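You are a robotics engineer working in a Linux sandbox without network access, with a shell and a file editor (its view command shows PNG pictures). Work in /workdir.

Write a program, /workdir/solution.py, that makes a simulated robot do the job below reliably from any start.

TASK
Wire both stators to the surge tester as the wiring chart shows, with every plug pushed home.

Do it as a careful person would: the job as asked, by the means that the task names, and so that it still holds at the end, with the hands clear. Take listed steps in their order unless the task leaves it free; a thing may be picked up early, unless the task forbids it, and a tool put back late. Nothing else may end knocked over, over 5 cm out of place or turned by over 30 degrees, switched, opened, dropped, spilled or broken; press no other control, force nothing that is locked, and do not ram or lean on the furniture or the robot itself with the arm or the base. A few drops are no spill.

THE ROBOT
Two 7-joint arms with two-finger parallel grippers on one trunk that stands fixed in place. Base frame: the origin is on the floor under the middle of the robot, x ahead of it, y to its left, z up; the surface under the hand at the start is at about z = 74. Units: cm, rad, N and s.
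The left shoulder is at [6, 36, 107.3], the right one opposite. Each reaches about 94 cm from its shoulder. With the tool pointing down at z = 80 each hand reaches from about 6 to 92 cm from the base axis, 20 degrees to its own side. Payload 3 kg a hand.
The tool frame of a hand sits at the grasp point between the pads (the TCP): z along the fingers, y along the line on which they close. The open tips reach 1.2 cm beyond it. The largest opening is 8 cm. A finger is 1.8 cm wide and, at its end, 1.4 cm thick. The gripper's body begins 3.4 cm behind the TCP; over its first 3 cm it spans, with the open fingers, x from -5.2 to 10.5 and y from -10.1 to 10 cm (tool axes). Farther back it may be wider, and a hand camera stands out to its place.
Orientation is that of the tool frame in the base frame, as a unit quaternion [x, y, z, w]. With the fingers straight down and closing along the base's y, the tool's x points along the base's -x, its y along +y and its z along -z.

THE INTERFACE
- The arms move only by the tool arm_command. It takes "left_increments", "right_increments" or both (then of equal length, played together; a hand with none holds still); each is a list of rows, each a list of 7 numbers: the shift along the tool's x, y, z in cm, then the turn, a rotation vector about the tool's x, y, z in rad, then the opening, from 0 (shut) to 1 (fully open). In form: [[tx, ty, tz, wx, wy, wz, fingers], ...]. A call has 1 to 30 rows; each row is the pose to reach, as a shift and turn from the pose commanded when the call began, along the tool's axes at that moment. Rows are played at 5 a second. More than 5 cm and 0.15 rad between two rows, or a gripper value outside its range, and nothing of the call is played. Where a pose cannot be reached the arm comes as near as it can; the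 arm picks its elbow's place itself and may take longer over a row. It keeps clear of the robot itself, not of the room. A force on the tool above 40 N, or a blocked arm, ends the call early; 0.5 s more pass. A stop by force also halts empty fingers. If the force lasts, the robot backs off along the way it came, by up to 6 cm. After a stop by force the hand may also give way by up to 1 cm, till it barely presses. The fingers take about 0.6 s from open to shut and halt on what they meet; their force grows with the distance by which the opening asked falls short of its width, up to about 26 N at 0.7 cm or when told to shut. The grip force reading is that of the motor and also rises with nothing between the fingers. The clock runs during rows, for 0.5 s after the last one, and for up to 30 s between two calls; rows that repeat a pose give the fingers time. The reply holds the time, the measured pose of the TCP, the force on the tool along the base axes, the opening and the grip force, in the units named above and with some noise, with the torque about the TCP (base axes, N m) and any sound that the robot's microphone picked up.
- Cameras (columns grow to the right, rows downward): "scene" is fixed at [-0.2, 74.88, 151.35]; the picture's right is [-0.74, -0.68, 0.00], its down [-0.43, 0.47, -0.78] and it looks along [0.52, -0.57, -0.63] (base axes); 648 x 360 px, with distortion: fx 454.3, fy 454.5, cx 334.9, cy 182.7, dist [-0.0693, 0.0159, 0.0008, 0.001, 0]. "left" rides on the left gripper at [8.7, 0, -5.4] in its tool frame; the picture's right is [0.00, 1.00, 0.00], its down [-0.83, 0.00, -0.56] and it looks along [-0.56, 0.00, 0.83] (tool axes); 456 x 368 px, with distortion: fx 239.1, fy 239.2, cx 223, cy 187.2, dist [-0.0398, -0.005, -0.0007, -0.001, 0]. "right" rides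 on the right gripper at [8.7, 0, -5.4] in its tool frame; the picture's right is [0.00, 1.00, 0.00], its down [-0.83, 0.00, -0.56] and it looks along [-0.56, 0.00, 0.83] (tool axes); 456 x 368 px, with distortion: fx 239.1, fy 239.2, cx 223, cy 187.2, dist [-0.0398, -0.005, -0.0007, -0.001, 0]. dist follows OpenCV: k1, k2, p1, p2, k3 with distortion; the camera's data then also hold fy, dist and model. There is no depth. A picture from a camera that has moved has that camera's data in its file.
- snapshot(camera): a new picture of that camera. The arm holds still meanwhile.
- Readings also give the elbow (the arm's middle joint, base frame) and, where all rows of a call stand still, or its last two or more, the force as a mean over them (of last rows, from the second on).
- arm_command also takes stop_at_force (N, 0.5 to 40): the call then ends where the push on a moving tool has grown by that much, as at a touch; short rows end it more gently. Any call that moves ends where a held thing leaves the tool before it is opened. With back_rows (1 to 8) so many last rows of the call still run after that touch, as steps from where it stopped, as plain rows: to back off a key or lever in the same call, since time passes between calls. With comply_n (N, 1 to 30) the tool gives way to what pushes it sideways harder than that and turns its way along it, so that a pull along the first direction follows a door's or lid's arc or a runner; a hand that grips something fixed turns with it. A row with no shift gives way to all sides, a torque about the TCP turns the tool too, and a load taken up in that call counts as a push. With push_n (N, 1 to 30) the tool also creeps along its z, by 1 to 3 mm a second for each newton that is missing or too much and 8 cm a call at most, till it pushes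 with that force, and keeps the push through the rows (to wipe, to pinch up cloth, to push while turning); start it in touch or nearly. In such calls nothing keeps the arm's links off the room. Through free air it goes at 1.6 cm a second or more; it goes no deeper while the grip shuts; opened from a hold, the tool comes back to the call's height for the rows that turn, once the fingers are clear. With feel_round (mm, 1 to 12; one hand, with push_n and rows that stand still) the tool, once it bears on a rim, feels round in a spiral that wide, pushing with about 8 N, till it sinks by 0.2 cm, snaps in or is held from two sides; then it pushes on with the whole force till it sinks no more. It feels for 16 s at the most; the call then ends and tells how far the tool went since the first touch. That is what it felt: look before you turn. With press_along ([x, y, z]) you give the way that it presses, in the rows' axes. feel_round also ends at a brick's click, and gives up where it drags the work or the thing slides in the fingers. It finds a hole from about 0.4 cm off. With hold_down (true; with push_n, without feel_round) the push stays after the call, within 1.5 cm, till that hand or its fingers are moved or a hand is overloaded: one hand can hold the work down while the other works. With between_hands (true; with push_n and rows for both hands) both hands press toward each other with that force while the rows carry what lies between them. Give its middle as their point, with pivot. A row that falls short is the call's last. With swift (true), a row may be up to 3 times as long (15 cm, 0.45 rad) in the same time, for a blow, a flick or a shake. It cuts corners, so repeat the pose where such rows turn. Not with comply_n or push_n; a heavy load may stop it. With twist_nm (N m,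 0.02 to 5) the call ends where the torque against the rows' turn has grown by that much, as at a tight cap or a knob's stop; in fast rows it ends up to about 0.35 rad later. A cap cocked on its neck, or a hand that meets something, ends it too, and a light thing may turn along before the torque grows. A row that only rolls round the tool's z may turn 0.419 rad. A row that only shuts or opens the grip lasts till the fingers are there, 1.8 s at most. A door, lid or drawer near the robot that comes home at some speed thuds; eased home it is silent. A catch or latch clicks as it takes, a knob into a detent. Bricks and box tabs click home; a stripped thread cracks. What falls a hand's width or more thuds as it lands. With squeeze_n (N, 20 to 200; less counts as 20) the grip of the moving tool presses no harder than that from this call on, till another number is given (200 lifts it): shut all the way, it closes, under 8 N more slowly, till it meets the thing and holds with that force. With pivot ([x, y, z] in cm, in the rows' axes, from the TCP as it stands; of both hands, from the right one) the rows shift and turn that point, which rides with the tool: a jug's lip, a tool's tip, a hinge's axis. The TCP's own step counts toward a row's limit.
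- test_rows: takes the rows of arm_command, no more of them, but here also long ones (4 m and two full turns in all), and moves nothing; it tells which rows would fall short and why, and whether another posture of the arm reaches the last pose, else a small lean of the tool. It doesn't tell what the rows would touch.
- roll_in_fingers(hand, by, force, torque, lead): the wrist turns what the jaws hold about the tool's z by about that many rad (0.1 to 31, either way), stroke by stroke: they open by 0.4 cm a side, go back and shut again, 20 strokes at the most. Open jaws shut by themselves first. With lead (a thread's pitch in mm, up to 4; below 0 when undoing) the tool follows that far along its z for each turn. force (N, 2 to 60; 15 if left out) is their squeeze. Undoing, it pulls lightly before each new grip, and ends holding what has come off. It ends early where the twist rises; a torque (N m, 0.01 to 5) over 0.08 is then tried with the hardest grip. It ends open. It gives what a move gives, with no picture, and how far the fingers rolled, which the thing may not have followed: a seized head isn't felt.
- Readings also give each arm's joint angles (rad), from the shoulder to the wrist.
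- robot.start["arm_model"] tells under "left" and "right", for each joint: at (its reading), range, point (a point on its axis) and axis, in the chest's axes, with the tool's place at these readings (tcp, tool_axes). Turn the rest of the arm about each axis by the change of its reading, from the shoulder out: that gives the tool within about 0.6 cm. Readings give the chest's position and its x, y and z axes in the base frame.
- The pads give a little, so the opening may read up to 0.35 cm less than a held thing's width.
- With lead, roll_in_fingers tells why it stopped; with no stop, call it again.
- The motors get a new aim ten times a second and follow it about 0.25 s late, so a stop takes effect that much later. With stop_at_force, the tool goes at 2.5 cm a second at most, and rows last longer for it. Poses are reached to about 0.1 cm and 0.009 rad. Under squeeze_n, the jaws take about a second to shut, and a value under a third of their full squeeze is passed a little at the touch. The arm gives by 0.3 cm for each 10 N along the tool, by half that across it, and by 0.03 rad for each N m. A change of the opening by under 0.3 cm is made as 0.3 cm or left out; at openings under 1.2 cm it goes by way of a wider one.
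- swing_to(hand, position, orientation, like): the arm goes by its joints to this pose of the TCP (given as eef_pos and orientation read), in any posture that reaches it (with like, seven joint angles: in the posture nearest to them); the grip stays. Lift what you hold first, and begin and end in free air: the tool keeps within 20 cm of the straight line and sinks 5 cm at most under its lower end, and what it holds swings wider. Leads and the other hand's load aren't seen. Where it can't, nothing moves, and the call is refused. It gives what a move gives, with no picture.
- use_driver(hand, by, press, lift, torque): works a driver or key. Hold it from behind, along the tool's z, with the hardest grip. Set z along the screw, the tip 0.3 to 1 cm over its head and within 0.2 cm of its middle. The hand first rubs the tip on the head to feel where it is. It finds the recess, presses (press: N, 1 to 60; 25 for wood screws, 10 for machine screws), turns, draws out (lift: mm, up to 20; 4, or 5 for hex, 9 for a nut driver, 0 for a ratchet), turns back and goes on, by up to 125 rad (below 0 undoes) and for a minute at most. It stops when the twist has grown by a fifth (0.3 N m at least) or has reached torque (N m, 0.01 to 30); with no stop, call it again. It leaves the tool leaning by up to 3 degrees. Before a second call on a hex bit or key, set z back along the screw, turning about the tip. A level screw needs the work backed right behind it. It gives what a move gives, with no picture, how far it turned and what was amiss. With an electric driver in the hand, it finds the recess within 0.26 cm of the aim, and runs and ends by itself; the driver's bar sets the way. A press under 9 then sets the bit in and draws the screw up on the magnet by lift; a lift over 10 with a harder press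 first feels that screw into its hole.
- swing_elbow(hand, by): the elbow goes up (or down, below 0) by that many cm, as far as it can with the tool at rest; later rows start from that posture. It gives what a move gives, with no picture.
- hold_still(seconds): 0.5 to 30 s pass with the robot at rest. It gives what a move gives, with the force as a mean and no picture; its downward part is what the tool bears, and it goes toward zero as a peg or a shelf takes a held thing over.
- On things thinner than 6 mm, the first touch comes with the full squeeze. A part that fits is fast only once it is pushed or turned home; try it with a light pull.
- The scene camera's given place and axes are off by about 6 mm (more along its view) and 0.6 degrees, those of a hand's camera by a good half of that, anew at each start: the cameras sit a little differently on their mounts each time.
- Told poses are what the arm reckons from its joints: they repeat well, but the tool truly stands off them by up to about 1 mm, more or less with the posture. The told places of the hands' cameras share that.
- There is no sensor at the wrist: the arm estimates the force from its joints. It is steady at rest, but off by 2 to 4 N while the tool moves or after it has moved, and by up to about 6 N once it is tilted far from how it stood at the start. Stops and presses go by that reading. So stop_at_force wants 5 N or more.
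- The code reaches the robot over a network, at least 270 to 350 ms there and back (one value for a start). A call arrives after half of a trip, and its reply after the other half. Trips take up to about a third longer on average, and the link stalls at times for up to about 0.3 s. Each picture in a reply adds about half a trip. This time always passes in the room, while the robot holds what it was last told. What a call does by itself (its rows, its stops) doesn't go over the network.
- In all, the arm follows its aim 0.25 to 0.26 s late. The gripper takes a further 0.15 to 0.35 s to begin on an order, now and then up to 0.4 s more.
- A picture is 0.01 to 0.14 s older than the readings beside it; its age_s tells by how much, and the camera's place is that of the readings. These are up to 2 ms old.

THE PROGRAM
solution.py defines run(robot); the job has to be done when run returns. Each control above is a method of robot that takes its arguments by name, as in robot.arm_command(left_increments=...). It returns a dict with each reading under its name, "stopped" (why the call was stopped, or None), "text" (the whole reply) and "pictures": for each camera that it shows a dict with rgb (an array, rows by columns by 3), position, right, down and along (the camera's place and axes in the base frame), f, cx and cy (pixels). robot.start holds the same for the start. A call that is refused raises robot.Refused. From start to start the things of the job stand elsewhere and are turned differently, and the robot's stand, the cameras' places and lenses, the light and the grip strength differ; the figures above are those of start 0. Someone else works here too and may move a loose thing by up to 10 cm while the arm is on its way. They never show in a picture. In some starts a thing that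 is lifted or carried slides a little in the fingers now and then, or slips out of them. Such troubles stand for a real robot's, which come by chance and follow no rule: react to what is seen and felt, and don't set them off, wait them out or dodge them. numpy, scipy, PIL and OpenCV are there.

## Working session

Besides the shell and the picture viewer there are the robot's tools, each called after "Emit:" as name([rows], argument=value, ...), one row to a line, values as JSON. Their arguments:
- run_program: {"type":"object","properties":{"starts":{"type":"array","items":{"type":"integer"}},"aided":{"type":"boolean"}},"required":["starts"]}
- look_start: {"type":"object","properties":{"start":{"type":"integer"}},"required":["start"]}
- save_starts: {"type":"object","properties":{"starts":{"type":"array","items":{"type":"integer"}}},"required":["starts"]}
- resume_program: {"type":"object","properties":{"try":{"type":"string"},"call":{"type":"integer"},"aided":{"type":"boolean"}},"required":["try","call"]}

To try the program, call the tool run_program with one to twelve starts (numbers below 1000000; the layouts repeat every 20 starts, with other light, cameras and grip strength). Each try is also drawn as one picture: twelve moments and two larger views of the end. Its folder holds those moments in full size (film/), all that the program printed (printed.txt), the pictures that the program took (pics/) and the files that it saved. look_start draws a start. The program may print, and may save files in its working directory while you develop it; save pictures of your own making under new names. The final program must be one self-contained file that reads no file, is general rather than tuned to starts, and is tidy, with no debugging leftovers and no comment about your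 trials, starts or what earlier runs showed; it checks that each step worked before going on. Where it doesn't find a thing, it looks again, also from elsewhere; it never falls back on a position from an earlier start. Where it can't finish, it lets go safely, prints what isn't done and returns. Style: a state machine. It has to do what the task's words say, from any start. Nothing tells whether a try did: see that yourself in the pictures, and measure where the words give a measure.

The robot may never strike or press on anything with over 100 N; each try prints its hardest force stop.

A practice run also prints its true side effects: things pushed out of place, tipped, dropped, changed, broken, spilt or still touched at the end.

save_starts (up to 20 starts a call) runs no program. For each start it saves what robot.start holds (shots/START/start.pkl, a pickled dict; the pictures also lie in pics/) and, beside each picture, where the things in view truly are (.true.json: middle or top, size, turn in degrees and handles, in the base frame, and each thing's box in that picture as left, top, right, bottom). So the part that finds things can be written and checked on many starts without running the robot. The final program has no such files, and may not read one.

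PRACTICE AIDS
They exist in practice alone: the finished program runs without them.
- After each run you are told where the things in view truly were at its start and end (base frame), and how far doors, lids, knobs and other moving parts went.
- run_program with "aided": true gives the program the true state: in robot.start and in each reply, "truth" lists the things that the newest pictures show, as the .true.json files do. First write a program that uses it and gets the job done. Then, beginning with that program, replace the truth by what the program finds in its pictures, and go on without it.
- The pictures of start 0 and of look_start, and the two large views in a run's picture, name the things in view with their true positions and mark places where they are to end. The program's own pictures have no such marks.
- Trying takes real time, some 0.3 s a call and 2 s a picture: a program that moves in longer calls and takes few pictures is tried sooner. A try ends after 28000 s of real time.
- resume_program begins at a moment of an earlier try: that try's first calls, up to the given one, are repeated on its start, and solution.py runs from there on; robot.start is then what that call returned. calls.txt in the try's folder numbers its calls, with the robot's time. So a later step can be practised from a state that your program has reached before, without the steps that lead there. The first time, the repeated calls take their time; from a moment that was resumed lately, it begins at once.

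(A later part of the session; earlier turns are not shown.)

```bash
cd /workdir/dev; cat parts/40_plugs.py parts/50_grasps.py
```

```text
# ---------------------------------------------------------------- plugs

BODY_LENGTH, BODY_WIDTH, CORNER, PIN_LENGTH = 2.88, 1.15, 0.3, 1.86
WHOLE_LEAD = 42.0
# Each colour's place in the plane of log(red / green) and log(yellow / blue), with white at the origin.
CHROMA = {"red": (0.85, 0.48), "yellow": (0.14, 1.05), "blue": (-0.38, -0.62), "green": (-0.42, 0.26)}


def colour_share(rgb, white, colour):
    """How much pixels are of a lead's colour: about 1 on the lead, and 0 on greys and on the other colours."""
    level = np.log(rgb * (white.mean() / white) + 4)
    a, b = level[..., 0] - level[..., 1], (level[..., 0] + level[..., 1]) / 2 - level[..., 2]
    size = np.hypot(*CHROMA[colour])
    ca, cb = np.array(CHROMA[colour]) / size
    along, across = a * ca + b * cb, np.abs(a * cb - b * ca)
    return np.clip((along - 2 * np.maximum(across - 0.05 - 0.15 * along, 0)) / size, 0, 1).astype(np.float32)


def any_lead(rgb, white):
    return np.max([colour_share(rgb, white, colour) for colour in COLOURS], axis=0)


def body_corners():
    """Points round both ends of a plug's body. Its middle is the origin, and z runs toward the pin."""
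    angles = np.radians(np.arange(4)[:, None] * 90 + np.linspace(0, 90, 7))
    middles = np.radians(np.arange(4)[:, None] * 90 + 45)
    reach = (BODY_WIDTH / 2 - CORNER) * np.sqrt(2)
    ring = np.c_[(reach * np.cos(middles) + CORNER * np.cos(angles)).ravel(),
                 (reach * np.sin(middles) + CORNER * np.sin(angles)).ravel()]
    return np.vstack([np.c_[ring, np.full(len(ring), z)] for z in (-BODY_LENGTH / 2, BODY_LENGTH / 2)])


BODY_CORNERS = body_corners()


class Plug:
    """A plug's pose: the middle of its body, and its axes with z toward the pin."""

    def __init__(self, middle, axes, support=0.0):
        self.middle, self.axes, self.support = np.asarray(middle, float), axes, support

    def at(self, local):
        return self.middle + np.asarray(local, float) @ self.axes.T

    def moved(self, change):
        return Plug(self.at(change[:3]), self.axes @ turn(change[3:]))

    def seen_from(self, position, axes):
        return Plug((self.middle - position) @ axes, axes.T @ self.axes, self.support)

    def carried_by(self, position, axes):
        return Plug(position + axes @ self.middle, axes @ self.axes, self.support)

    @property
    def axis(self):
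        return self.axes[:, 2]

    @property
    def tip(self):
        return self.at([0, 0, BODY_LENGTH / 2 + PIN_LENGTH])


def facing_of(plug):
    """The level axes, nearest to those of the base, in which the flats of a hanging plug lie square."""
    level = turn(np.cross(plug.axis, -UP)) @ plug.axes
    return turn(((np.arctan2(level[1, 0], level[0, 0]) + np.pi / 4) % (np.pi / 2) - np.pi / 4) * UP)


def pitch_of(plug, facing):
    """How far a hanging plug's pin points forward, in degrees."""
    return np.degrees(np.arctan2(plug.axis @ facing[:, 0], -plug.axis[2]))


def outline(view, plug, count=90):
    """Points of the body's outline in the plug's axes with their outward normals in the picture, but for pin and cord."""
    pixels = view.project(plug.at(BODY_CORNERS))
    hull = cv2.convexHull(pixels.astype(np.float32), returnPoints=False).ravel()
    loop = np.r_[hull, hull[0]]
    sides = np.diff(pixels[loop], axis=0)
    run = np.r_[0, np.cumsum(np.linalg.norm(sides, axis=1))]
    stations = (np.arange(count) + 0.5) / count * run[-1]
    local = np.column_stack([np.interp(stations, run, BODY_CORNERS[loop, k]) for k in range(3)])
    normals = sides[np.searchsorted(run, stations) - 1] @ np.array([[0, -1], [1, 0]])
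    normals /= np.linalg.norm(normals, axis=1)[:, None] + 1e-9
    points = view.project(plug.at(local))
    normals *= np.sign(((points - pixels.mean(0)) * normals).sum(1))[:, None]
    scale = view.focal[0] / np.linalg.norm(plug.middle - view.position)
    keep = view.sees(plug.at(local), 6)
    for ends, radius in (((-1.5, -3.5), 0.36), ((1.5, 3.3), 0.24)):
        stem = view.project(plug.at([[0, 0, z] for z in np.linspace(*ends, 12)]))
        keep &= np.linalg.norm((points + 1.5 * normals)[:, None] - stem, axis=2).min(1) > radius * scale + 1
    return local[keep], normals[keep]


def find_edges(view, share, points, normals, reach):
    """How far along each normal the plug's colour ends, and whether it plainly does so within reach (pixels)."""
    offsets = np.arange(-reach - 3, reach + 3.1, 0.5)
    across = (points[:, None] + normals[:, None] * offsets[None, :, None]).astype(np.float32)
    shares = cv2.remap(share, across[..., 0], across[..., 1], cv2.INTER_LINEAR)
    rgb = cv2.remap(view.rgb, across[..., 0], across[..., 1], cv2.INTER_LINEAR)
    inner = np.arange(6, len(offsets) - 6)
    drop = sum(shares[:, inner - k] - shares[:, inner + k] for k in (1, 2, 3, 4)) / 4
    best = np.argmax(drop - 0.1 * np.abs(offsets[inner]) / reach, axis=1)
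    rows = np.arange(len(points))
    window = rgb[rows[:, None], inner[best][:, None] + np.arange(-6, 7)]
    inside, outside = window[:, :3].mean(1), window[:, -3:].mean(1)
    contrast = inside - outside
    cover = ((window[:, 2:-2] - outside[:, None]) * contrast[:, None]).sum(2) / ((contrast ** 2).sum(1) + 1)[:, None]
    refined = np.clip(cover, -0.2, 1.2).sum(1) * 0.5 - 2.25
    return offsets[inner[best]] + refined, (drop[rows, best] > 0.25) & (np.abs(refined) < 1.5)


def fit_plug(views, shares, guess, spread, reaches=(8, 5, 3, 2, 2)):
    """Fit a plug's outline to pictures. spread is how far it may be from the guess, along and about its own axes."""
    change = np.zeros(6)
    for reach in reaches:
        plug, marks, tried = guess.moved(change), [], 0
        for view, share in zip(views, shares):
            local, normals = outline(view, plug)
            if len(local) < 10:
                return Plug(guess.middle, guess.axes)
            points = view.project(plug.at(local))
            offsets, plain = find_edges(view, share, points, normals, reach)
            marks.append((view, local[plain], normals[plain], (points + normals * offsets[:, None])[plain]))
            tried += len(local)

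        def misfit(trial):
            moved = guess.moved(trial)
            return np.concatenate([((view.project(moved.at(local)) - edges) * normals).sum(1)
                                   for view, local, normals, edges in marks])

        for _ in range(3):
            errors = misfit(change)
            slopes = np.column_stack([(misfit(change + 1e-4 * d) - errors) / 1e-4 for d in np.eye(6)])
            weights = 1 / (1 + (errors / (0.25 * reach)) ** 2) / 0.7 ** 2
            firmness = np.diag(1 / np.square(spread))
            change = change - np.linalg.solve(slopes.T @ (slopes * weights[:, None]) + firmness,
                                              slopes.T @ (errors * weights) + firmness @ change)
    plug = guess.moved(change)
    plug.support = np.exp(-0.5 * (misfit(change) / 0.6) ** 2).sum() / tried
    return plug


def thick_spots(share, least, most=6):
    """The patches of a colour that are at least so many pixels in radius: middle, radius and lengthwise direction."""
    radius = cv2.distanceTransform((share > 0.45).astype(np.uint8), cv2.DIST_L2, 5)
    spots = []
    while radius.max() >= least and len(spots) < most:
        peak = np.unravel_index(np.argmax(radius), radius.shape)
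        labels, _ = ndimage.label(radius > 0.7 * radius[peak])
        core = labels == labels[peak]
        pixels = np.argwhere(core)[:, ::-1]
        spread = pixels - pixels.mean(0)
        spots.append((pixels.mean(0), radius[peak], np.linalg.eigh(spread.T @ spread)[1][:, 1]))
        radius[cv2.distanceTransform((~core).astype(np.uint8), cv2.DIST_L2, 5) < 1.2 * radius[peak]] = 0
    return spots


def find_hanging(view, white, colour, near, within, axes=None):
    """The plug that hangs pin down within some distance of a place, or None. axes is how it is thought to be turned."""
    share, best = colour_share(view.rgb, white, colour), None
    scale = view.focal[0] / np.linalg.norm(near - view.position)
    for pixel, radius, lengthwise in thick_spots(share, 0.3 * scale):
        ray = view.ray(pixel)
        middle = view.position + ray * view.focal[0] * 0.62 / radius / (ray @ view.axes[:, 2])
        if axes is not None:
            middle = view.position + ray * (near[2] - view.position[2]) / ray[2]
        if np.linalg.norm(middle - near) > within + 3:
            continue
        across = unit(np.cross(ray, view.ray(pixel + lengthwise)))
        guesses = [axes_along(axis, heading(roll)) for axis in (-UP, across * across[2] - UP) for roll in (0, np.pi / 4)]
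        for guess in guesses if axes is None else [axes]:
            plug = fit_plug([view], [share], Plug(middle, guess), [2, 2, 2, 0.2, 0.2, 0.4], (10, 8, 5, 3, 2, 2))
            if np.linalg.norm(plug.middle - near) < within and plug.support > (best.support if best else 0.5):
                best = plug
    return best


def locate(views, white, colour, sightings):
    """A hanging plug's pose from two views, given how each of them shows it alone."""
    across = [np.eye(3) - np.outer(*[unit(plug.middle - view.position)] * 2) for view, plug in zip(views, sightings)]
    middle = np.linalg.solve(sum(across), sum(a @ view.position for a, view in zip(across, views)))
    shares = [colour_share(view.rgb, white, colour) for view in views]
    axis = unit(sum(plug.axis for plug in sightings))
    fits = [fit_plug(views, shares, Plug(middle, axes_along(axis, heading(roll))), [1, 1, 1, 0.3, 0.3, 0.4], (6, 4, 3, 2, 2))
            for roll in np.radians([0, 30, 60])]
    return max(fits, key=lambda fit: fit.support)


def cord_side(view, share, plug):
    """How much more of the lead's colour lies behind a plug's body than ahead of it."""
    along, across = np.meshgrid(np.r_[1.7:2.4:0.1, 3.6:4.4:0.2], np.linspace(-0.6, 0.6, 9))
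    sideways = unit(np.cross(plug.axis, plug.middle - view.position))
    behind, ahead = (view.sample(plug.middle + sign * along[..., None] * plug.axis + across[..., None] * sideways, share)
                     for sign in (-1, 1))
    return behind.mean() - ahead.mean()


def find_lying(view, white, colour, centre, half):
    """The plugs of a colour that lie flat on the table within a square."""
    step, found = 0.1, []
    share = colour_share(view.rgb, white, colour)
    grid = level_grid([centre[0], centre[1], TABLE_Z + 0.6], half, half, step)
    for pixel, radius, lengthwise in thick_spots(view.sample(grid, share), 0.36 / step, 14):
        if radius * step > 0.95:
            continue
        plug = Plug(grid[0, 0] + step * np.r_[pixel[::-1], 0], axes_along(np.r_[lengthwise[::-1], 0], UP))
        plug = fit_plug([view], [share], plug, [0.1, 1, 1, 0.4, 0.05, 0.1], (5, 3, 2, 2))
        if cord_side(view, share, plug) < 0:
            plug = plug.moved(np.array([0, 0, 0, np.pi, 0, 0]))
        plug = fit_plug([view], [share], plug, [0.1, 1, 1, 0.4, 0.05, 0.1], (3, 2, 2))
        if plug.support > 0.55 and all(np.linalg.norm(plug.middle - other.middle) > 1 for other in found):
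            found.append(plug)
    return found


def free_part(view, white, colour, plug):
    """About how much of a lying lead shows in one piece with a plug, and its colour with those of leads that cross it."""
    step = 0.1
    grid = level_grid([*plug.middle[:2], TABLE_Z + 0.3], 24, 24, step)
    shares = {name: view.sample(grid, colour_share(view.rgb, white, name)) for name in COLOURS}
    labels, _ = ndimage.label(shares[colour] > 0.2, np.ones((3, 3)))
    piece = (labels == labels[len(grid) // 2, len(grid) // 2]).astype(np.uint8)
    edges, _ = cv2.findContours(piece, cv2.RETR_LIST, cv2.CHAIN_APPROX_NONE)
    length = sum(cv2.arcLength(edge, True) for edge in edges) * step / 2
    around = cv2.dilate(piece, np.ones((13, 13))) > cv2.dilate(piece, np.ones((3, 3)))
    crossing = {name for name in COLOURS if length < WHOLE_LEAD and (shares[name][around] > 0.35).sum() > 8}
    return min(length, WHOLE_LEAD), crossing | {colour}


def follow_cord(view, share, plug, length):
    """Places along the cord of a lying plug: distance from the body's middle, point and direction toward the plug."""
    point, angle = plug.at([0, 0, -2.5]), np.arctan2(-plug.axis[1], -plug.axis[0])
    places = []
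    for back in np.arange(3.0, length, 0.5):
        point[2] = max(TABLE_Z + 0.2, point[2] - 0.05)
        angles = angle + np.radians(np.arange(-24, 25, 4))
        ways = np.array([heading(a) for a in angles])
        shown = view.sample(point + ways[:, None] * np.linspace(0.5, 1.4, 7)[:, None], share).mean(1)
        if shown.max() < 0.2:
            break
        angle = np.average(angles, weights=np.maximum(shown - 0.7 * shown.max(), 0))
        point = point + 0.5 * heading(angle)
        places.append((back, point.copy(), -heading(angle)))
    return places


def cords_around(view, white, socket, tint):
    """The points just over the deck round a socket at which a cord shows. tint is the colour of the socket's ring."""
    grid = level_grid(socket + 0.2 * UP, 2.6, 2.6, 0.1)
    rgb = cv2.GaussianBlur(view.sample(grid), (0, 0), 0.8)
    off_ring = np.linalg.norm((grid - socket)[..., :2], axis=-1) > 1.15
    shown = np.max([colour_share(rgb + 8, white, colour) * (off_ring | (colour != tint)) for colour in COLOURS], axis=0) > 0.4
    return grid[ndimage.binary_opening(shown, np.ones((2, 2)))]


def distance_to(points, place):
    """The level distance from a place to the nearest of some points."""
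    return np.linalg.norm((points - place)[:, :2], axis=1).min(initial=np.inf)


# ---------------------------------------------------------------- room for the hands

def box_points(low, high, spacing=1.6):
    """Points on the faces of a box."""
    ticks = [np.linspace(a, b, int(np.ceil((b - a) / spacing)) + 1) for a, b in zip(low, high)]
    points = np.stack(np.meshgrid(*ticks), -1).reshape(-1, 3)
    return points[np.any(np.isclose(points, low) | np.isclose(points, high), axis=1)]


# The hand behind its fingertips, in the tool's axes: knuckles, body, the box on its back, the camera and the wrist.
HAND_POINTS = np.vstack([box_points((-1.1, -4, -3.6), (1.1, 4, -2)), box_points((-2.2, -10.2, -6), (2.2, 10.2, -3.6)),
                         box_points((-3.2, -10.2, -10.5), (3.2, 10.2, -6), 3), box_points((-5.2, -2.1, -8.2), (-2.9, 2.1, -4.2)),
                         box_points((7.5, -1.3, -8), (11, 1.3, -4.5)), box_points((-5, -5, -25), (5, 5, -10.5), 5)])


def finger_points(opening):
    return np.vstack([box_points((-0.9, y, -2), (0.9, y + 1.4, 1.2)) for y in (opening / 2, -opening / 2 - 1.4)])


class Obstacles:
    """The tester, the fixture with its stators, the plugs in their sockets and the chart, as boxes."""

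    SHAPES = {"tester": [((-4, -16, -5), (7.1, 16, 0)), ((7.1, -16, -5), (18.5, 16, 7))],
              "fixture": [((-3.2, -16.5, -6), (2, 16.5, 0)), ((-14.2, -13.2, -6), (-3.2, 13.2, 2.6)),
                          ((-15, -15.5, -6), (2, 15.5, -4.4))]}

    def __init__(self, rows, chart, filled):
        self.boxes = [(rows[row][:3], turn(rows[row][3] * UP), *corners) for row in rows for corners in self.SHAPES[row]]
        self.boxes += [(socket_places(row, rows[row])[k], np.eye(3), (-0.7, -0.7, 0), (0.7, 0.7, 4.5)) for row, k in filled]
        foot, facing = np.r_[chart[:2], TABLE_Z], turn(chart[2] * UP)
        width, height = CHART_SIZE
        self.boxes += [(foot, facing @ turn([0, CHART_LEAN, 0]), (0, -width / 2, 0), (15, width / 2, height))]

    def clearance(self, points):
        """Each point's distance from the nearest box, below 0 inside."""
        gaps = []
        for origin, axes, low, high in self.boxes:
            local = (points - origin) @ axes
            beyond = np.maximum(low - local, local - high)
            gaps.append(np.linalg.norm(np.maximum(beyond, 0), axis=-1) + np.minimum(beyond.max(-1), 0))
        return np.min(gaps, axis=0)

    def hides(self, point, view):
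        return self.clearance(np.linspace(point, view.position, 60)).min() < -0.3


def spare_reach(hand, position, axes):
    """How much farther the arm could stretch with the tool in this pose."""
    flange = position - 20.7 * axes[:, 2] - (6, 36 * SIDE[hand], 107.3)
    along = flange @ axes[:, 2]
    return 71.5 - np.hypot(np.linalg.norm(flange - along * axes[:, 2]) - 8.8, along)


def within_wrist_range(hand, position, yaw):
    bearing = np.degrees(np.arctan2(position[1] - 36 * SIDE[hand], position[0] - 6))
    counted = np.degrees(split_yaw(hand, pointing(yaw))[0])
    return -105 < -SIDE[hand] * (counted - bearing) < 195


class Grasp:
    """A way to take hold of a lying lead: by a plug, or by the cord behind it so as to draw the plug back into the open."""

    def __init__(self, hand, plug, on_cord, pose, opening, cost):
        self.hand, self.plug, self.on_cord, self.pose, self.opening, self.cost = hand, plug, on_cord, pose, opening, cost

    def fits(self, width):
        """Whether the shut fingers stand as wide as what they were to take."""
        return 0.15 < width < 0.55 if self.on_cord else 0.9 < width < 1.7


def plan_grasp(view, white, colour, plug, obstacles, missed):
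    """The best grasp on a lying plug or on the cord behind it, with the camera on the cord's side. None if there is none.

    missed holds the places at which grasps have failed."""
    hand, leads = view.hand, np.maximum(any_lead(view.rgb, white) - 0.25, 0)

    def crowding(point, way, length, near, far):
        along, across = np.meshgrid(np.linspace(-length, length, 17), np.linspace(near, far, 8))
        return max(view.sample(point + along[..., None] * way + side * across[..., None] * np.cross(UP, way), leads).mean()
                   for side in (1, -1))

    places = [(back, plug.at([0, 0, -back]), plug.axis) for back in (0.3, -0.5, 0.9)]
    places += follow_cord(view, colour_share(view.rgb, white, colour), plug, 14)[3::2]
    turns = [(skew, lean, roll) for skew in (0, -12, 12, -24, 24) for lean in (0, -12, 15, -24, 30) for roll in (0, -9, 9)]
    trials = [(0.3 * abs(back - 0.3) ** 0.5 + 1.5 * (back > 2) + (skew / 25) ** 2 + (lean / 30) ** 2 + (roll / 8) ** 2,
               back > 2, point, way, skew, lean, roll) for back, point, way in places for skew, lean, roll in turns]
    best = None
    for cost, on_cord, point, way, skew, lean, roll in sorted(trials, key=lambda trial: trial[0]):
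        if best and cost >= best.cost:
            break
        yaw = np.degrees(np.arctan2(way[1], way[0])) + skew
        axes = pointing(yaw, lean) @ turn([np.radians(roll), 0, 0])
        opening = (1.3 if on_cord else 2.1) + abs(skew) / 35
        fingers = finger_points(opening) @ axes.T
        level = axes[:, 2] * [1, 1, 0]
        position = np.r_[(point - 0.7 * level)[:2], TABLE_Z - fingers[:, 2].min() + (0.0 if on_cord else 0.2)]
        stops = [position, position + drawing_back(axes)] if on_cord else [position]
        if (on_cord and roll) or not within_wrist_range(hand, position, yaw):
            continue
        if min(spare_reach(hand, stop + lift * UP, axes) for stop in stops for lift in (0, 6)) < 0:
            continue
        body = HAND_POINTS @ axes.T
        room = min(position[2] + body[:, 2].min() - TABLE_Z - 1,
                   *(obstacles.clearance(stop + np.vstack([body, fingers])).min() for stop in stops))
        if room < 0.2:
            continue
        cost += 35 * crowding(point, heading(np.radians(yaw)), 1.1, opening / 2 - 0.1, opening / 2 + 1.5)
        cost += 35 * crowding(point, way, 2.5, 0.5, 1.1) if on_cord else 0
        cost += 4 * max(1.5 - room, 0) + 3 * sum(np.linalg.norm(position - place) < 1.5 for place in missed)
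        if not best or cost < best.cost:
            best = Grasp(hand, plug, on_cord, (position, axes), opening, cost)
    return best


def drawing_back(axes):
    """The shift by which a hand that holds a lying cord draws its plug back."""
    return 7 * unit(axes[:, 0] * (1, 1, 0))
```

```bash
cd /workdir/dev; cat parts/30_sockets.py parts/35_chart.py; cat kin.py joints.py brief.sh ed.py pics.py grips.py; ls ../runs | tail -20
```

```text
# ---------------------------------------------------------------- sockets

RING_TINT = {"dark": (-1, -1, -1), "red": (1, -1, 0), "yellow": (0.5, 0.5, -1), "blue": (-1, 0, 1), "green": (-1, 1, 0)}


def socket_places(row, pose):
    """The eight sockets of a row whose pose is x, y, z and yaw."""
    return pose[:3] + ALONG_ROW[row][:, None] * heading(pose[3] + np.pi / 2)


def ring_tint(row, index):
    return "dark" if row == "tester" else COLOURS[index % 4]


def ring_match(image, row, tint, step):
    """How much a view from above looks like a socket's ring around each of its points, from -1 to 1."""
    inner, outer = RING_RADII[row]
    radius = np.linalg.norm(level_grid(np.zeros(3), 1.3, 1.3, step), axis=-1)
    soft = max(step, 0.12)
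    ring = np.clip((outer - radius) / soft + 0.5, 0, 1) * np.clip((radius - inner) / soft + 0.5, 0, 1)
    weight = ((radius < 1.3) & (radius > 0.3)).astype(np.float32)
    ring = ((ring - (ring * weight).sum() / weight.sum()) * weight).astype(np.float32)
    value = image @ np.float32(RING_TINT[tint])
    total = cv2.filter2D(value, -1, weight)
    spread = cv2.filter2D(value * value, -1, weight) - total * total / weight.sum()
    return cv2.filter2D(value, -1, ring) / np.sqrt((np.maximum(spread, 0) + 9 * weight.sum()) * (ring * ring).sum())


def search_row(view, row):
    """The best fitting pose of a row of sockets anywhere in a picture, and how well it fits."""
    step = 0.15
    z = TABLE_Z + ROW_HEIGHT[row]
    grid = level_grid(view.at_height(view.centre, z), 30, 36, step)
    image = view.sample(grid)
    match = {tint: cv2.dilate(ring_match(image, row, tint, step), np.ones((3, 3))) * view.sees(grid, 8)
             for tint in {ring_tint(row, k) for k in range(8)}}
    best = (-1.0, None)
    for yaw in np.radians(np.arange(-45, 45.1, 0.75)):
        score = 0
        for k, offset in enumerate(socket_places(row, np.array([0, 0, 0, yaw]))):
            shift = np.float32([[1, 0, -round(offset[1] / step)], [0, 1, -round(offset[0] / step)]])
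            score = score + cv2.warpAffine(match[ring_tint(row, k)], shift, grid.shape[1::-1], flags=cv2.INTER_NEAREST)
        peak = np.unravel_index(np.argmax(score), score.shape)
        if score[peak] / 8 > best[0]:
            best = (score[peak] / 8, np.r_[grid[peak], yaw])
    return best[1], best[0]


def find_rings(view, row, pose, reach, least=0.78):
    """The pixels of those rings of a row that show within reach of their expected places, by socket index."""
    step, found = 0.06, {}
    for k, place in enumerate(socket_places(row, pose)):
        if not view.sees(level_grid(place, 1.3, 1.3, 1.3)).all():
            continue
        grid = level_grid(place, reach + 1.4, reach + 1.4, step)
        match = ring_match(view.sample(grid), row, ring_tint(row, k), step)
        near = np.linalg.norm(grid - place, axis=-1) <= reach
        i, j = np.unravel_index(np.argmax(np.where(near, match, -1)), match.shape)
        if match[i, j] >= max(least, match[i - 1:i + 2, j - 1:j + 2].max()):
            shift = [0.5 * (a - c) / (a - 2 * b + c) for a, b, c in (match[i - 1:i + 2, j], match[i, j - 1:j + 2])]
            found[k] = view.project(grid[i, j] + step * np.r_[shift, 0])
    return found


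def calibrate(sightings, rows):
    """A camera's mount error and the rows' poses from (view, row, rings) sightings, with the misfit in pixels."""
    def unpack(values):
        return values[:6], {row: values[6 + 4 * k:10 + 4 * k] for k, row in enumerate(SOCKETS)}

    def misfit(values):
        mount_error, poses = unpack(values)
        errors = [mount_error[:3] / 0.3 * 0.2, mount_error[3:] / 0.006 * 0.2,
                  [(poses[row][2] - TABLE_Z - ROW_HEIGHT[row]) / 0.2 * 0.2 for row in SOCKETS]]
        for view, row, rings in sightings:
            view.correct(mount_error)
            errors += [view.project(socket_places(row, poses[row])[k]) - pixel for k, pixel in rings.items()]
        return np.concatenate(errors)

    fit = least_squares(misfit, np.concatenate([np.zeros(6)] + [rows[row] for row in SOCKETS]), loss="soft_l1", f_scale=0.4)
    return *unpack(fit.x), np.sqrt(np.mean(misfit(fit.x) ** 2))


def fit_row(row, pose, rings):
    """A row's pose, shifted and slightly turned so that its sockets come to where they were seen (by index)."""
    def misfit(change):
        places = socket_places(row, pose + np.insert(change, 2, 0))
        return np.r_[np.ravel([(places[k] - seen)[:2] for k, seen in rings.items()]), 4 * change[2]]

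    return pose + np.insert(least_squares(misfit, np.zeros(3), loss="soft_l1", f_scale=0.05).x, 2, 0)


def white_level(view, pose):
    """The colour of the tester's light grey deck."""
    places = socket_places("tester", pose) - 2.4 * heading(pose[3])
    return np.median(view.sample(np.array([level_grid(place, 0.6, 1.5, 0.3).reshape(-1, 3) for place in places])), (0, 1))


# ---------------------------------------------------------------- chart

CHART_SIZE, CHART_LEAN = (42.0, 30.0), np.radians(30)
CHART_LINES = 2.0 + 2.96 * np.arange(7, -1, -1)
# The strokes of the letters, in cm from a letter's middle.
LETTERS = {"A": [[(-0.95, -1.1), (0, 1.1), (0.95, -1.1)], [(-0.6, -0.4), (0.6, -0.4)]],
           "B": [[(-0.75, 0), (0.4, 0), (0.7, 0.5), (0.4, 1), (-0.75, 1), (-0.75, -1), (0.5, -1), (0.8, -0.5), (0.4, 0)]],
           "U": [[(-0.8, 1.1), (-0.8, -0.5), (-0.4, -1), (0.4, -1), (0.8, -0.5), (0.8, 1.1)]],
           "V": [[(-0.9, 1.1), (0, -1.1), (0.9, 1.1)]],
           "W": [[(-1.4, 1.1), (-0.75, -1.1), (0, 1), (0.75, -1.1), (1.4, 1.1)]],
           "E": [[(0.8, 1), (-0.7, 1), (-0.7, -1), (0.8, -1)], [(-0.7, 0), (0.7, 0)]]}


def on_chart(pose, u, v):
    """Points of the chart, u to the right of its middle and v up from its foot. Its pose is x, y and yaw."""
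    x, y, yaw = np.moveaxis(np.asarray(pose, float), -1, 0)[..., None]
    back = v * np.sin(CHART_LEAN)
    return np.stack(np.broadcast_arrays(x + u * np.sin(yaw) + back * np.cos(yaw), y - u * np.cos(yaw) + back * np.sin(yaw),
                                        TABLE_Z + v * np.cos(CHART_LEAN)), -1)


def chart_marks(fine):
    """Places on the chart, with 1 where it is printed in colour and -1 where it is white."""
    marks = [(u, v, 1) for v in CHART_LINES for u in (-4.2, -0.4, 3.4)]
    marks += [(u, v, -1) for v in CHART_LINES[::2] for u in (-13, 11.5)]
    marks += [(u, v, -1) for v in (-1.5, 26) for u in (-4, -0.4, 3)] + [(u, 13, -1) for u in (-16, 16)]
    if fine:
        marks += [(u, v, 1) for v in CHART_LINES for u in (-10.5, -8, 6.5, 8.9)]
        marks += [(u, v + dv, -1) for v in CHART_LINES for u, dv in ((-11.4, 0), (9.8, 0), (-5.1, 1), (4.4, 1), (-8, 1), (7, -1))]
    return np.array(marks).T


def find_chart(view, white):
    """The chart's pose, and how well it fits the picture, from 0 to 1."""
    coloured = any_lead(view.rgb, white)

    def scores(poses, blur, fine):
        u, v, sign = chart_marks(fine)
        values = view.sample(on_chart(poses, u, v), cv2.GaussianBlur(coloured, (0, 0), blur))
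        return values[:, sign > 0].mean(1) - values[:, sign < 0].mean(1)

    def around(pose, steps, counts):
        return pose + np.stack(np.meshgrid(*[np.arange(-n, n + 1) for n in counts]), -1).reshape(-1, 3) * steps

    poses = around(np.array([80, 20, 0]), [2.5, 2.5, 0.15], (12, 22, 4))
    best = (-1.0, None)
    for pose in poses[np.argsort(scores(poses, 3, False))[-5:]]:
        for size, blur, count in ((0.8, 1.5, 6), (0.3, 1, 4), (0.1, 0.7, 4)):
            trials = around(pose, size * np.array([1, 0.6, 0.04]), (count,) * 3)
            fits = scores(trials, blur, True)
            pose = trials[np.argmax(fits)]
        best = max(best, (fits.max(), pose), key=lambda pair: pair[0])
    return best[1], best[0]


def letter_fits(patch, letter, step):
    """The best match of a letter anywhere in a patch of the chart."""
    drawn = np.zeros((int(2.9 / step), int(3.5 / step if letter == "W" else 2.7 / step)), np.float32)
    for stroke in LETTERS[letter]:
        pixels = np.array(stroke) * [1, -1] / step + (np.array(drawn.shape[::-1]) - 1) / 2
        cv2.polylines(drawn, [np.round(pixels).astype(np.int32)], False, 1, int(0.4 / step))
    return cv2.matchTemplate(-patch, cv2.GaussianBlur(drawn, (0, 0), 0.15 / step), cv2.TM_CCOEFF_NORMED).max()


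def read_chart(view, white, pose):
    """The chart's lines as (tester socket, fixture socket, colour), or none if they make no whole wiring."""
    step, wiring = 0.05, []

    def patch(left, right, v, half):
        u, v = np.meshgrid(np.arange(left, right, step), v + np.arange(half, -half, -step))
        return view.sample(on_chart(pose, u.ravel(), v.ravel()).reshape(u.shape + (3,)))

    for k, v in enumerate(CHART_LINES):
        colour = max(COLOURS, key=lambda name: colour_share(patch(-4.5, 3.8, v, 1), white, name).mean())
        name = "".join(max(letters, key=lambda letter: letter_fits(patch(*span, v, 1.8).mean(2), letter, step))
                       for letters, span in (("AB", (10.5, 14.5)), ("UVWE", (13.9, 18.4))))
        wiring.append((k, SOCKETS["fixture"].index(name), colour))
    return wiring if len({fixture for _, fixture, _ in wiring}) == 8 else []
import numpy as np, pickle
from scipy.spatial.transform import Rotation as Rot
from scipy.optimize import least_squares
M=pickle.load(open('/workdir/shots/0/start.pkl','rb'))['arm_model']
def fk(h,q,allp=False):
    m=M[h]; R=np.eye(3); t=np.zeros(3); pts=[]
    for i in range(7):
        p=np.array(m['point'][i]); pts.append(R@p+t)
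        Q=Rot.from_rotvec(np.array(m['axis'][i])*(q[i]-m['at'][i])).as_matrix()
        t=t+R@(p-Q@p); R=R@Q
    p=R@np.array(m['tcp'])+t+[0,0,107.3]; T=R@np.array(m['tool_axes']).T
    return (p,T,np.array(pts)+[0,0,107.3]) if allp else (p,T)
def ik(h,p,R,q0=None):
    m=M[h]; rg=np.array(m['range']); q0=np.clip(np.array(m['at'] if q0 is None else q0),rg[:,0]+1e-3,rg[:,1]-1e-3)
    def f(q):
        a,T=fk(h,q); return np.r_[a-p,30*Rot.from_matrix(T.T@R).as_rotvec(),0.03*(q-q0)]
    s=least_squares(f,q0,bounds=(rg[:,0],rg[:,1]))
    return s.x,np.linalg.norm(s.fun[:6])
import pickle,sys,glob,numpy as np
np.set_printoptions(precision=2,suppress=True,linewidth=200,sign=' ',floatmode='fixed')
S=pickle.load(open(glob.glob('/workdir/runs/%s*/states.pkl'%sys.argv[1])[0],'rb')); lo,hi=map(int,sys.argv[2:4])
for (n,name),b in S.items():
    if lo<=n<=hi and name not in('take_stock',):
        r=pickle.loads(b)[4]; print('%4d %-12s'%(n,name),np.array(r['left_joint angles']),np.array(r['right_joint angles']),np.round(r['left_elbow']).astype(int),np.round(r['right_elbow']).astype(int))
#!/bin/bash
# brief.sh run  -> only states, failures and presses
grep -E "STATE (pick_up|plug_in)|FAILURE|GIVEUP|INSERT|swept|heard [^s]|STOPPED|Traceback|Error" /workdir/runs/$1*/log.txt | cut -c1-${2:-140}
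P='/workdir/dev/parts/40_plugs.py'; G='/workdir/dev/parts/50_grasps.py'; A='/workdir/dev/parts/60_arms.py'; J='/workdir/dev/parts/70_job.py'; D='/workdir/dev/debug.py'; S='/workdir/dev/parts/30_sockets.py'
def sub(f,a,b):
    s=open(f).read(); assert s.count(a)==1,(f,a,s.count(a)); open(f,'w').write(s.replace(a,b))
def span(f,a,b,new):
    s=open(f).read(); assert s.count(a)==1,(a,s.count(a)); i=s.index(a); j=s.index(b,i+1); open(f,'w').write(s[:i]+new+s[j:])
"""pics.py RUN out cols scale call... : montage of the pictures taken at these log call numbers (nearest)"""
import sys,glob,re
sys.path.insert(0,'/workdir/dev')
from mont import mont
def table(run):
    d=glob.glob('/workdir/runs/%s*'%run)[0]
    names=re.findall(r'pic c(\d+)_(\w+)',open(d+'/log.txt').read())
    fs=sorted(glob.glob(d+'/pics/*.png'),key=lambda f:int(f.split('/')[-1].split('_')[0]))
    fs=fs[len(fs)-len(names):]
    return {int(n):f for (n,h),f in zip(names,fs)}
if __name__=='__main__':
    t=table(sys.argv[1]); fs=[t[min(t,key=lambda k:abs(k-int(c)))] for c in sys.argv[5:]]
    print(fs); mont(fs,sys.argv[2],int(sys.argv[3]),float(sys.argv[4]))
import re,sys,glob,numpy as np
for run in sys.argv[1:]:
  for d in sorted(glob.glob('/workdir/runs/%s*/log.txt'%run)):
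    print('==',d.split('/')[-2]); cur=None; second=0
    for l in open(d):
        if 'STATE pick_up' in l: second=0; back=l.split('back ')[1].split()[0]
        if 'STATE hand_over' in l: second=1
        m=re.search(r"located \[(.*?)\] ax\[(.*?)\] s([\d.]+).*tilt (\d+)",l)
        if m and float(m[3])>0.7:
            if cur: print(cur)
            ax=np.array(m[2].split(),float); cur='%4s b%s %s ax %5.2f %5.2f t%2s'%(l.split()[0],back,'2nd' if second else '1st',ax[0],ax[1],m[4])
        m=re.search(r"held (\w+) (None|\[(.*?)\] ax\[(.*?)\] s[\d.]+) w ([\d.]+)  ",l)
        if m and cur:
            if m[2]=='None': cur+=' | %s w%s None'%(m[1][0],m[5])
            else:
                p=np.array(m[3].split(),float)-[-.1,0,1]; a=np.array(m[4].split(),float)
                cur+=' | %s w%s d%5.2f %5.2f a%3.0f'%(m[1][0],m[5],p[0],p[2],np.degrees(np.arctan2(-a[0],a[2]))-26)
        if 'FAILURE' in l and cur: cur+=' FAIL'
    print(cur)
018_start18
018_start19
019_start0
019_start10
019_start11
019_start14
019_start15
019_start19
019_start2
019_start4
019_start5
019_start7
019_start8
019_start9
020_start20
020_start25
020_start30
020_start31
021_start20
022_start30
```

```bash
cd /workdir/dev; python3 joints.py 020_start20 0 420 | head -70; grep -h SHORT ../runs/02[0-2]*/log.txt | cut -c1-230 | head -20
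```

```text
   0 survey       [ 0.05 -0.46  0.04  2.44  0.02  1.16  0.08] [ 0.56 -0.26  0.16  2.33  0.04  1.07  0.69] [ -1  36 139] [  5 -35 140]
  28 study_chart  [ 0.22 -0.47 -0.14  2.45 -0.58  1.26 -1.27] [ 0.75  0.25 -0.21  1.79 -0.12  1.41 -0.46] [ -1  39 139] [ 19 -26 136]
  30 choose_lead  [ 0.53 -0.28 -0.50  2.52 -2.86  0.34 -0.37] [ 0.66  0.01 -0.26  2.25 -0.49  1.14 -0.91] [   6   40  140] [ 14 -33 139]
  33 pick_up      [ 0.52  0.02 -0.12  2.24 -0.50  1.14 -0.91] [ 0.66  0.02 -0.26  2.24 -0.50  1.14 -0.90] [  14   33  139] [ 14 -32 139]
  38 hang_up      [ 0.52  0.02 -0.12  2.24 -0.50  1.14 -0.91] [ 0.47  0.58 -0.21  2.23  0.33  0.36 -1.58] [  14   33  139] [ 28 -26 129]
  40 take_hanging [ 0.65 -0.71 -0.13  2.81 -1.07  0.78 -1.56] [ 0.72 -0.07 -0.40  1.75  1.40  1.23 -1.63] [ -5  46 137] [ 12 -35 139]
  59 hand_over    [ 0.58  0.17  0.04  2.15 -0.41  0.45 -2.41] [ 0.72 -0.07 -0.40  1.75  1.40  1.23 -1.63] [  17   28  137] [ 12 -35 139]
  62 take_hanging [ 0.68 -0.01 -0.03  1.58 -0.28  1.21 -2.44] [-0.93 -1.14  1.54  2.59 -0.21 -0.32 -1.73] [  12   31  139] [ -5  -8 121]
  73 bring_down   [ 0.68 -0.01 -0.03  1.58 -0.28  1.21 -2.44] [-0.09  0.15  0.67  2.18 -0.59  0.47 -2.28] [  12   31  139] [ 18 -32 138]
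  75 plug_in      [ 0.57 -0.10 -0.12  2.29 -0.38  0.57 -2.40] [-0.14 -0.10  0.58  2.32 -0.30  0.50 -2.46] [  11   34  140] [ 10 -32 139]
  92 plug_in      [ 0.47 -0.01 -0.47  2.63  0.06  0.09 -3.20] [ 0.11 -0.29  0.46  2.52 -0.14  0.57 -2.46] [  14   36  139] [  4 -33 140]
 109 choose_lead  [ 0.42 -0.96 -0.53  2.93 -0.62  0.74 -2.75] [ 0.12 -0.29  0.46  2.52 -0.14  0.57 -2.46] [-12  49 131] [  4 -33 140]
 112 pick_up      [ 0.25  0.02  0.14  2.24 -0.50  1.14 -0.91] [-0.25  0.02  0.65  2.24 -0.51  1.14 -0.89] [  14   33  139] [ 14 -33 139]
 117 hang_up      [ 0.28  0.34  0.00  2.80 -0.05  0.00 -0.74] [-0.25  0.02  0.65  2.24 -0.51  1.14 -0.90] [  24   31  134] [ 14 -33 139]
 119 take_hanging [ 0.99 -0.09 -0.65  1.76  1.37  1.19 -1.63] [ 0.12 -0.77  0.36  2.87 -0.62  0.51 -1.86] [  12   35  139] [-11 -35 135]
 137 hand_over    [ 0.99 -0.08 -0.65  1.75  1.37  1.20 -1.63] [-1.64 -0.27  2.26  2.17  0.02  0.40 -2.71] [  12   35  139] [ 13 -23 136]
 140 take_hanging [-0.93 -1.17  1.50  2.58 -0.39 -0.33 -1.56] [-1.29  0.02  1.96  1.58 -0.31  1.21 -2.42] [ -5   8 120] [ 13 -32 139]
 156 bring_down   [-0.56  0.39  1.16  2.12 -0.87  0.56 -2.30] [-1.29  0.02  1.96  1.58 -0.31  1.21 -2.42] [  23   38  135] [ 13 -32 139]
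 158 plug_in      [-0.66 -0.17  1.10  2.33 -0.08  0.48 -2.61] [-1.49  0.26  1.98  2.26 -0.72  0.68 -2.19] [   9   29  139] [ 14 -40 139]
 184 plug_in      [-0.21 -0.53  0.30  2.76  0.23  0.51 -3.24] [-1.60 -0.22  2.05  2.45 -0.06  0.22 -2.58] [ -3  32 138] [ 14 -26 137]
 203 choose_lead  [-0.21 -0.53  0.30  2.76  0.23  0.51 -3.24] [ 0.02 -0.87  0.29  2.93  0.18  0.65 -3.00] [ -3  32 138] [-13 -34 134]
 206 pick_up      [-1.23 -0.55  1.55  2.27  0.09  1.04 -1.35] [-1.23 -0.52  1.55  2.27  0.06  1.03 -1.33] [   8   18  134] [  9 -19 135]
 211 hang_up      [-2.22 -0.79  2.48  2.05  1.21  0.66 -1.96] [-1.23 -0.52  1.55  2.27  0.06  1.03 -1.33] [  26   18  125] [  8 -19 135]
 213 take_hanging [-1.24  0.48  1.89  1.79  0.93  0.85 -1.49] [-0.14 -0.89  0.68  2.91 -0.09  0.42 -2.24] [  18   45  136] [-14 -28 132]
 232 hand_over    [-1.23  0.48  1.88  1.78  0.92  0.86 -1.49] [-1.65 -0.33  2.27  2.10  0.02  0.42 -2.60] [  18   45  136] [ 14 -21 136]
 235 take_hanging [-1.74  0.06  2.47  2.42 -2.02  0.80 -0.74] [-1.29  0.01  1.95  1.58 -0.30  1.21 -2.43] [  12   32  139] [ 13 -31 139]
 248 bring_down   [-1.71 -0.25  2.33  2.06 -0.48  0.73 -1.67] [-1.29  0.01  1.95  1.58 -0.30  1.21 -2.43] [  14   24  137] [ 13 -31 139]
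 250 plug_in      [-1.81  0.11  2.27  2.30 -0.54  0.56 -2.29] [-1.46  0.28  1.96  2.26 -0.76  0.70 -2.16] [  13   36  139] [ 14 -41 138]
 296 plug_in      [-1.87  0.01  1.97  2.60 -0.32  0.14 -2.73] [-0.19 -0.48  0.64  2.65  0.21  0.51 -2.85] [  14   35  139] [ -2 -30 138]
 318 choose_lead  [-2.18  1.25  2.32  2.88 -1.08  1.14 -2.29] [-0.19 -0.47  0.64  2.65  0.21  0.51 -2.85] [ -5  62 123] [ -2 -30 138]
 321 pick_up      [-1.84 -0.02  2.23  2.25 -0.48  1.13 -0.92] [-1.23 -0.56  1.54  2.27  0.11  1.04 -1.37] [  14   32  139] [  8 -17 134]
 326 hang_up      [-2.00 -0.54  2.52  2.51  1.04  0.35 -1.97] [-1.23 -0.56  1.54  2.27  0.11  1.04 -1.37] [  20   18  131] [  8 -18 134]
 328 take_hanging [-0.34 -0.07  0.62  1.74  1.45  1.29 -1.64] [-0.15 -0.90  0.70  2.91 -0.05  0.42 -2.26] [  12   33  139] [-14 -27 132]
 339 hand_over    [-0.34 -0.07  0.61  1.74  1.45  1.29 -1.64] [-1.61 -0.31  2.21  2.16  0.02  0.38 -2.60] [  12   33  139] [ 13 -22 136]
 342 take_hanging [-1.00 -0.90  1.84  2.50  0.87 -0.39 -2.79] [-1.17  0.04  1.84  1.59 -0.33  1.21 -2.41] [ -1  10 125] [ 13 -32 139]
 357 bring_down   [-1.23 -0.77  1.73  2.05  0.55  0.73 -2.47] [-1.17  0.03  1.84  1.58 -0.33  1.21 -2.41] [   6   12  129] [ 13 -32 139]
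 359 plug_in      [-0.98 -0.47  1.40  2.31  0.49  0.54 -3.01] [-1.38  0.33  1.90  2.25 -0.81  0.74 -2.14] [   5   21  136] [ 15 -42 138]
 394 plug_in      [-1.41 -0.29  1.79  2.50  0.50  0.26 -3.17] [-0.06 -0.51  0.34  2.77  0.18  0.43 -3.02] [  12   24  137] [ -3 -33 139]
 413 choose_lead  [-0.28 -0.95  0.57  2.91  0.55  0.75 -3.30] [-0.06 -0.51  0.34  2.77  0.18  0.43 -3.02] [-13  26 131] [ -3 -33 139]
 416 pick_up      [-1.27 -0.97  1.50  2.24  0.53  1.16 -1.69] [-1.22 -0.44  1.55  2.27 -0.03  1.03 -1.25] [   6    9  126] [  9 -21 136]
108 215    SHORT left [  1.14 -11.26  -4.13] 0 deg goal [ 34.02  38.33 106.37] [1.168, -1.424, -0.869, 3.033, -1.243, 1.304, -1.991] t: 214.9 left_eef_pos: [35.16, 27.07, 102.24] left_orientation: [0.978, 0.0, 0.21, 0.002] left_co
605 1174    SHORT left [ 5.21  3.92 -4.15] 27 deg goal [ 46.94   0.5  105.33] [-1.122, -0.361, 1.616, 2.594, -0.48, -0.4, -2.372] t: 1174.0 left_eef_pos: [52.15, 4.42, 101.18] left_orientation: [0.885, -0.194, 0.413, 0.091] left_c
609 1178    SHORT left [1.43 1.23 0.05] 0 deg goal [ 50.47   2.99 101.12] [-1.107, -0.367, 1.609, 2.597, -0.475, -0.398, -2.368] t: 1177.9 left_eef_pos: [51.9, 4.22, 101.17] left_orientation: [0.885, -0.194, 0.413, 0.091] left_con
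611 1180    SHORT left [-5.79  7.76 -1.08] 28 deg goal [ 57.7   -3.54 102.26] [-1.107, -0.367, 1.609, 2.597, -0.475, -0.398, -2.368] t: 1179.6 left_eef_pos: [51.91, 4.22, 101.18] left_orientation: [0.885, -0.194, 0.413, 0.091] lef
615 1184    SHORT left [ 5.46  3.86 -2.08] 28 deg goal [ 46.45   0.36 103.26] [-1.107, -0.367, 1.609, 2.597, -0.475, -0.398, -2.368] t: 1184.5 left_eef_pos: [51.91, 4.22, 101.18] left_orientation: [0.885, -0.194, 0.413, 0.091] lef
616 1186    SHORT left [ 6.44  5.22 -3.91] 27 deg goal [ 45.47  -1.   105.09] [-1.107, -0.367, 1.609, 2.597, -0.475, -0.398, -2.368] t: 1185.5 left_eef_pos: [51.91, 4.22, 101.18] left_orientation: [0.885, -0.194, 0.413, 0.091] lef
620 1189    SHORT left [1.45 1.23 0.1 ] 0 deg goal [ 50.46   2.99 101.08] [-1.107, -0.367, 1.609, 2.597, -0.475, -0.398, -2.368] t: 1189.4 left_eef_pos: [51.91, 4.22, 101.18] left_orientation: [0.885, -0.194, 0.413, 0.091] left_co
622 1191    SHORT left [ 6.44  5.23 -3.9 ] 27 deg goal [ 45.46  -1.01 105.08] [-1.107, -0.367, 1.609, 2.597, -0.475, -0.398, -2.368] t: 1191.0 left_eef_pos: [51.9, 4.22, 101.18] left_orientation: [0.885, -0.194, 0.413, 0.091] left
627 1198    SHORT left [1.43 1.26 0.13] 0 deg goal [ 50.48   2.96 101.05] [-1.107, -0.367, 1.609, 2.597, -0.475, -0.398, -2.368] t: 1198.1 left_eef_pos: [51.91, 4.22, 101.18] left_orientation: [0.885, -0.194, 0.413, 0.091] left_co
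629 1200    SHORT left [ 6.43  5.26 -3.87] 27 deg goal [ 45.48  -1.04 105.05] [-1.107, -0.367, 1.609, 2.597, -0.475, -0.398, -2.368] t: 1199.7 left_eef_pos: [51.91, 4.22, 101.18] left_orientation: [0.885, -0.194, 0.413, 0.091] lef
634 1209    SHORT left [1.45 1.23 0.09] 0 deg goal [ 50.46   2.99 101.09] [-1.107, -0.367, 1.609, 2.597, -0.475, -0.398, -2.368] t: 1208.6 left_eef_pos: [51.91, 4.22, 101.18] left_orientation: [0.885, -0.194, 0.413, 0.091] left_co
636 1210    SHORT left [ 6.45  5.23 -3.91] 27 deg goal [ 45.46  -1.01 105.09] [-1.107, -0.367, 1.609, 2.597, -0.475, -0.398, -2.368] t: 1210.2 left_eef_pos: [51.91, 4.22, 101.18] left_orientation: [0.885, -0.194, 0.413, 0.091] lef
638 1216    SHORT left [ 10.43   5.22 -11.91] 27 deg goal [ 41.47  -1.   113.09] [-1.107, -0.367, 1.609, 2.597, -0.475, -0.398, -2.368] t: 1215.5 left_eef_pos: [51.9, 4.22, 101.18] left_orientation: [0.885, -0.194, 0.413, 0.091] l
642 1219    SHORT left [1.45 1.24 0.11] 0 deg goal [ 50.46   2.98 101.07] [-1.107, -0.367, 1.609, 2.597, -0.475, -0.398, -2.368] t: 1219.3 left_eef_pos: [51.91, 4.22, 101.18] left_orientation: [0.885, -0.194, 0.413, 0.091] left_co
644 1221    SHORT left [ 6.45  5.24 -3.89] 27 deg goal [ 45.46  -1.02 105.07] [-1.107, -0.367, 1.609, 2.597, -0.475, -0.398, -2.368] t: 1220.9 left_eef_pos: [51.91, 4.22, 101.18] left_orientation: [0.885, -0.194, 0.413, 0.091] lef
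649 1228    SHORT left [1.45 1.23 0.1 ] 0 deg goal [ 50.46   2.99 101.08] [-1.107, -0.367, 1.609, 2.597, -0.475, -0.398, -2.368] t: 1227.9 left_eef_pos: [51.91, 4.22, 101.18] left_orientation: [0.885, -0.194, 0.413, 0.091] left_co
651 1230    SHORT left [ 6.45  5.23 -3.9 ] 27 deg goal [ 45.46  -1.01 105.08] [-1.107, -0.367, 1.609, 2.597, -0.475, -0.398, -2.368] t: 1229.5 left_eef_pos: [51.91, 4.22, 101.18] left_orientation: [0.885, -0.194, 0.413, 0.091] lef
656 1238    SHORT left [1.43 1.25 0.13] 0 deg goal [ 50.48   2.97 101.05] [-1.107, -0.367, 1.609, 2.597, -0.475, -0.398, -2.368] t: 1238.3 left_eef_pos: [51.91, 4.22, 101.18] left_orientation: [0.885, -0.194, 0.413, 0.091] left_co
658 1240    SHORT left [ 6.43  5.25 -3.87] 27 deg goal [ 45.48  -1.03 105.05] [-1.107, -0.367, 1.609, 2.597, -0.475, -0.398, -2.368] t: 1240.0 left_eef_pos: [51.91, 4.22, 101.18] left_orientation: [0.885, -0.194, 0.413, 0.091] lef
660 1245    SHORT left [ 2.44 13.22 -3.91] 27 deg goal [ 49.47  -9.   105.09] [-1.107, -0.367, 1.609, 2.597, -0.475, -0.398, -2.368] t: 1245.1 left_eef_pos: [51.91, 4.22, 101.18] left_orientation: [0.885, -0.194, 0.413, 0.091] lef
```

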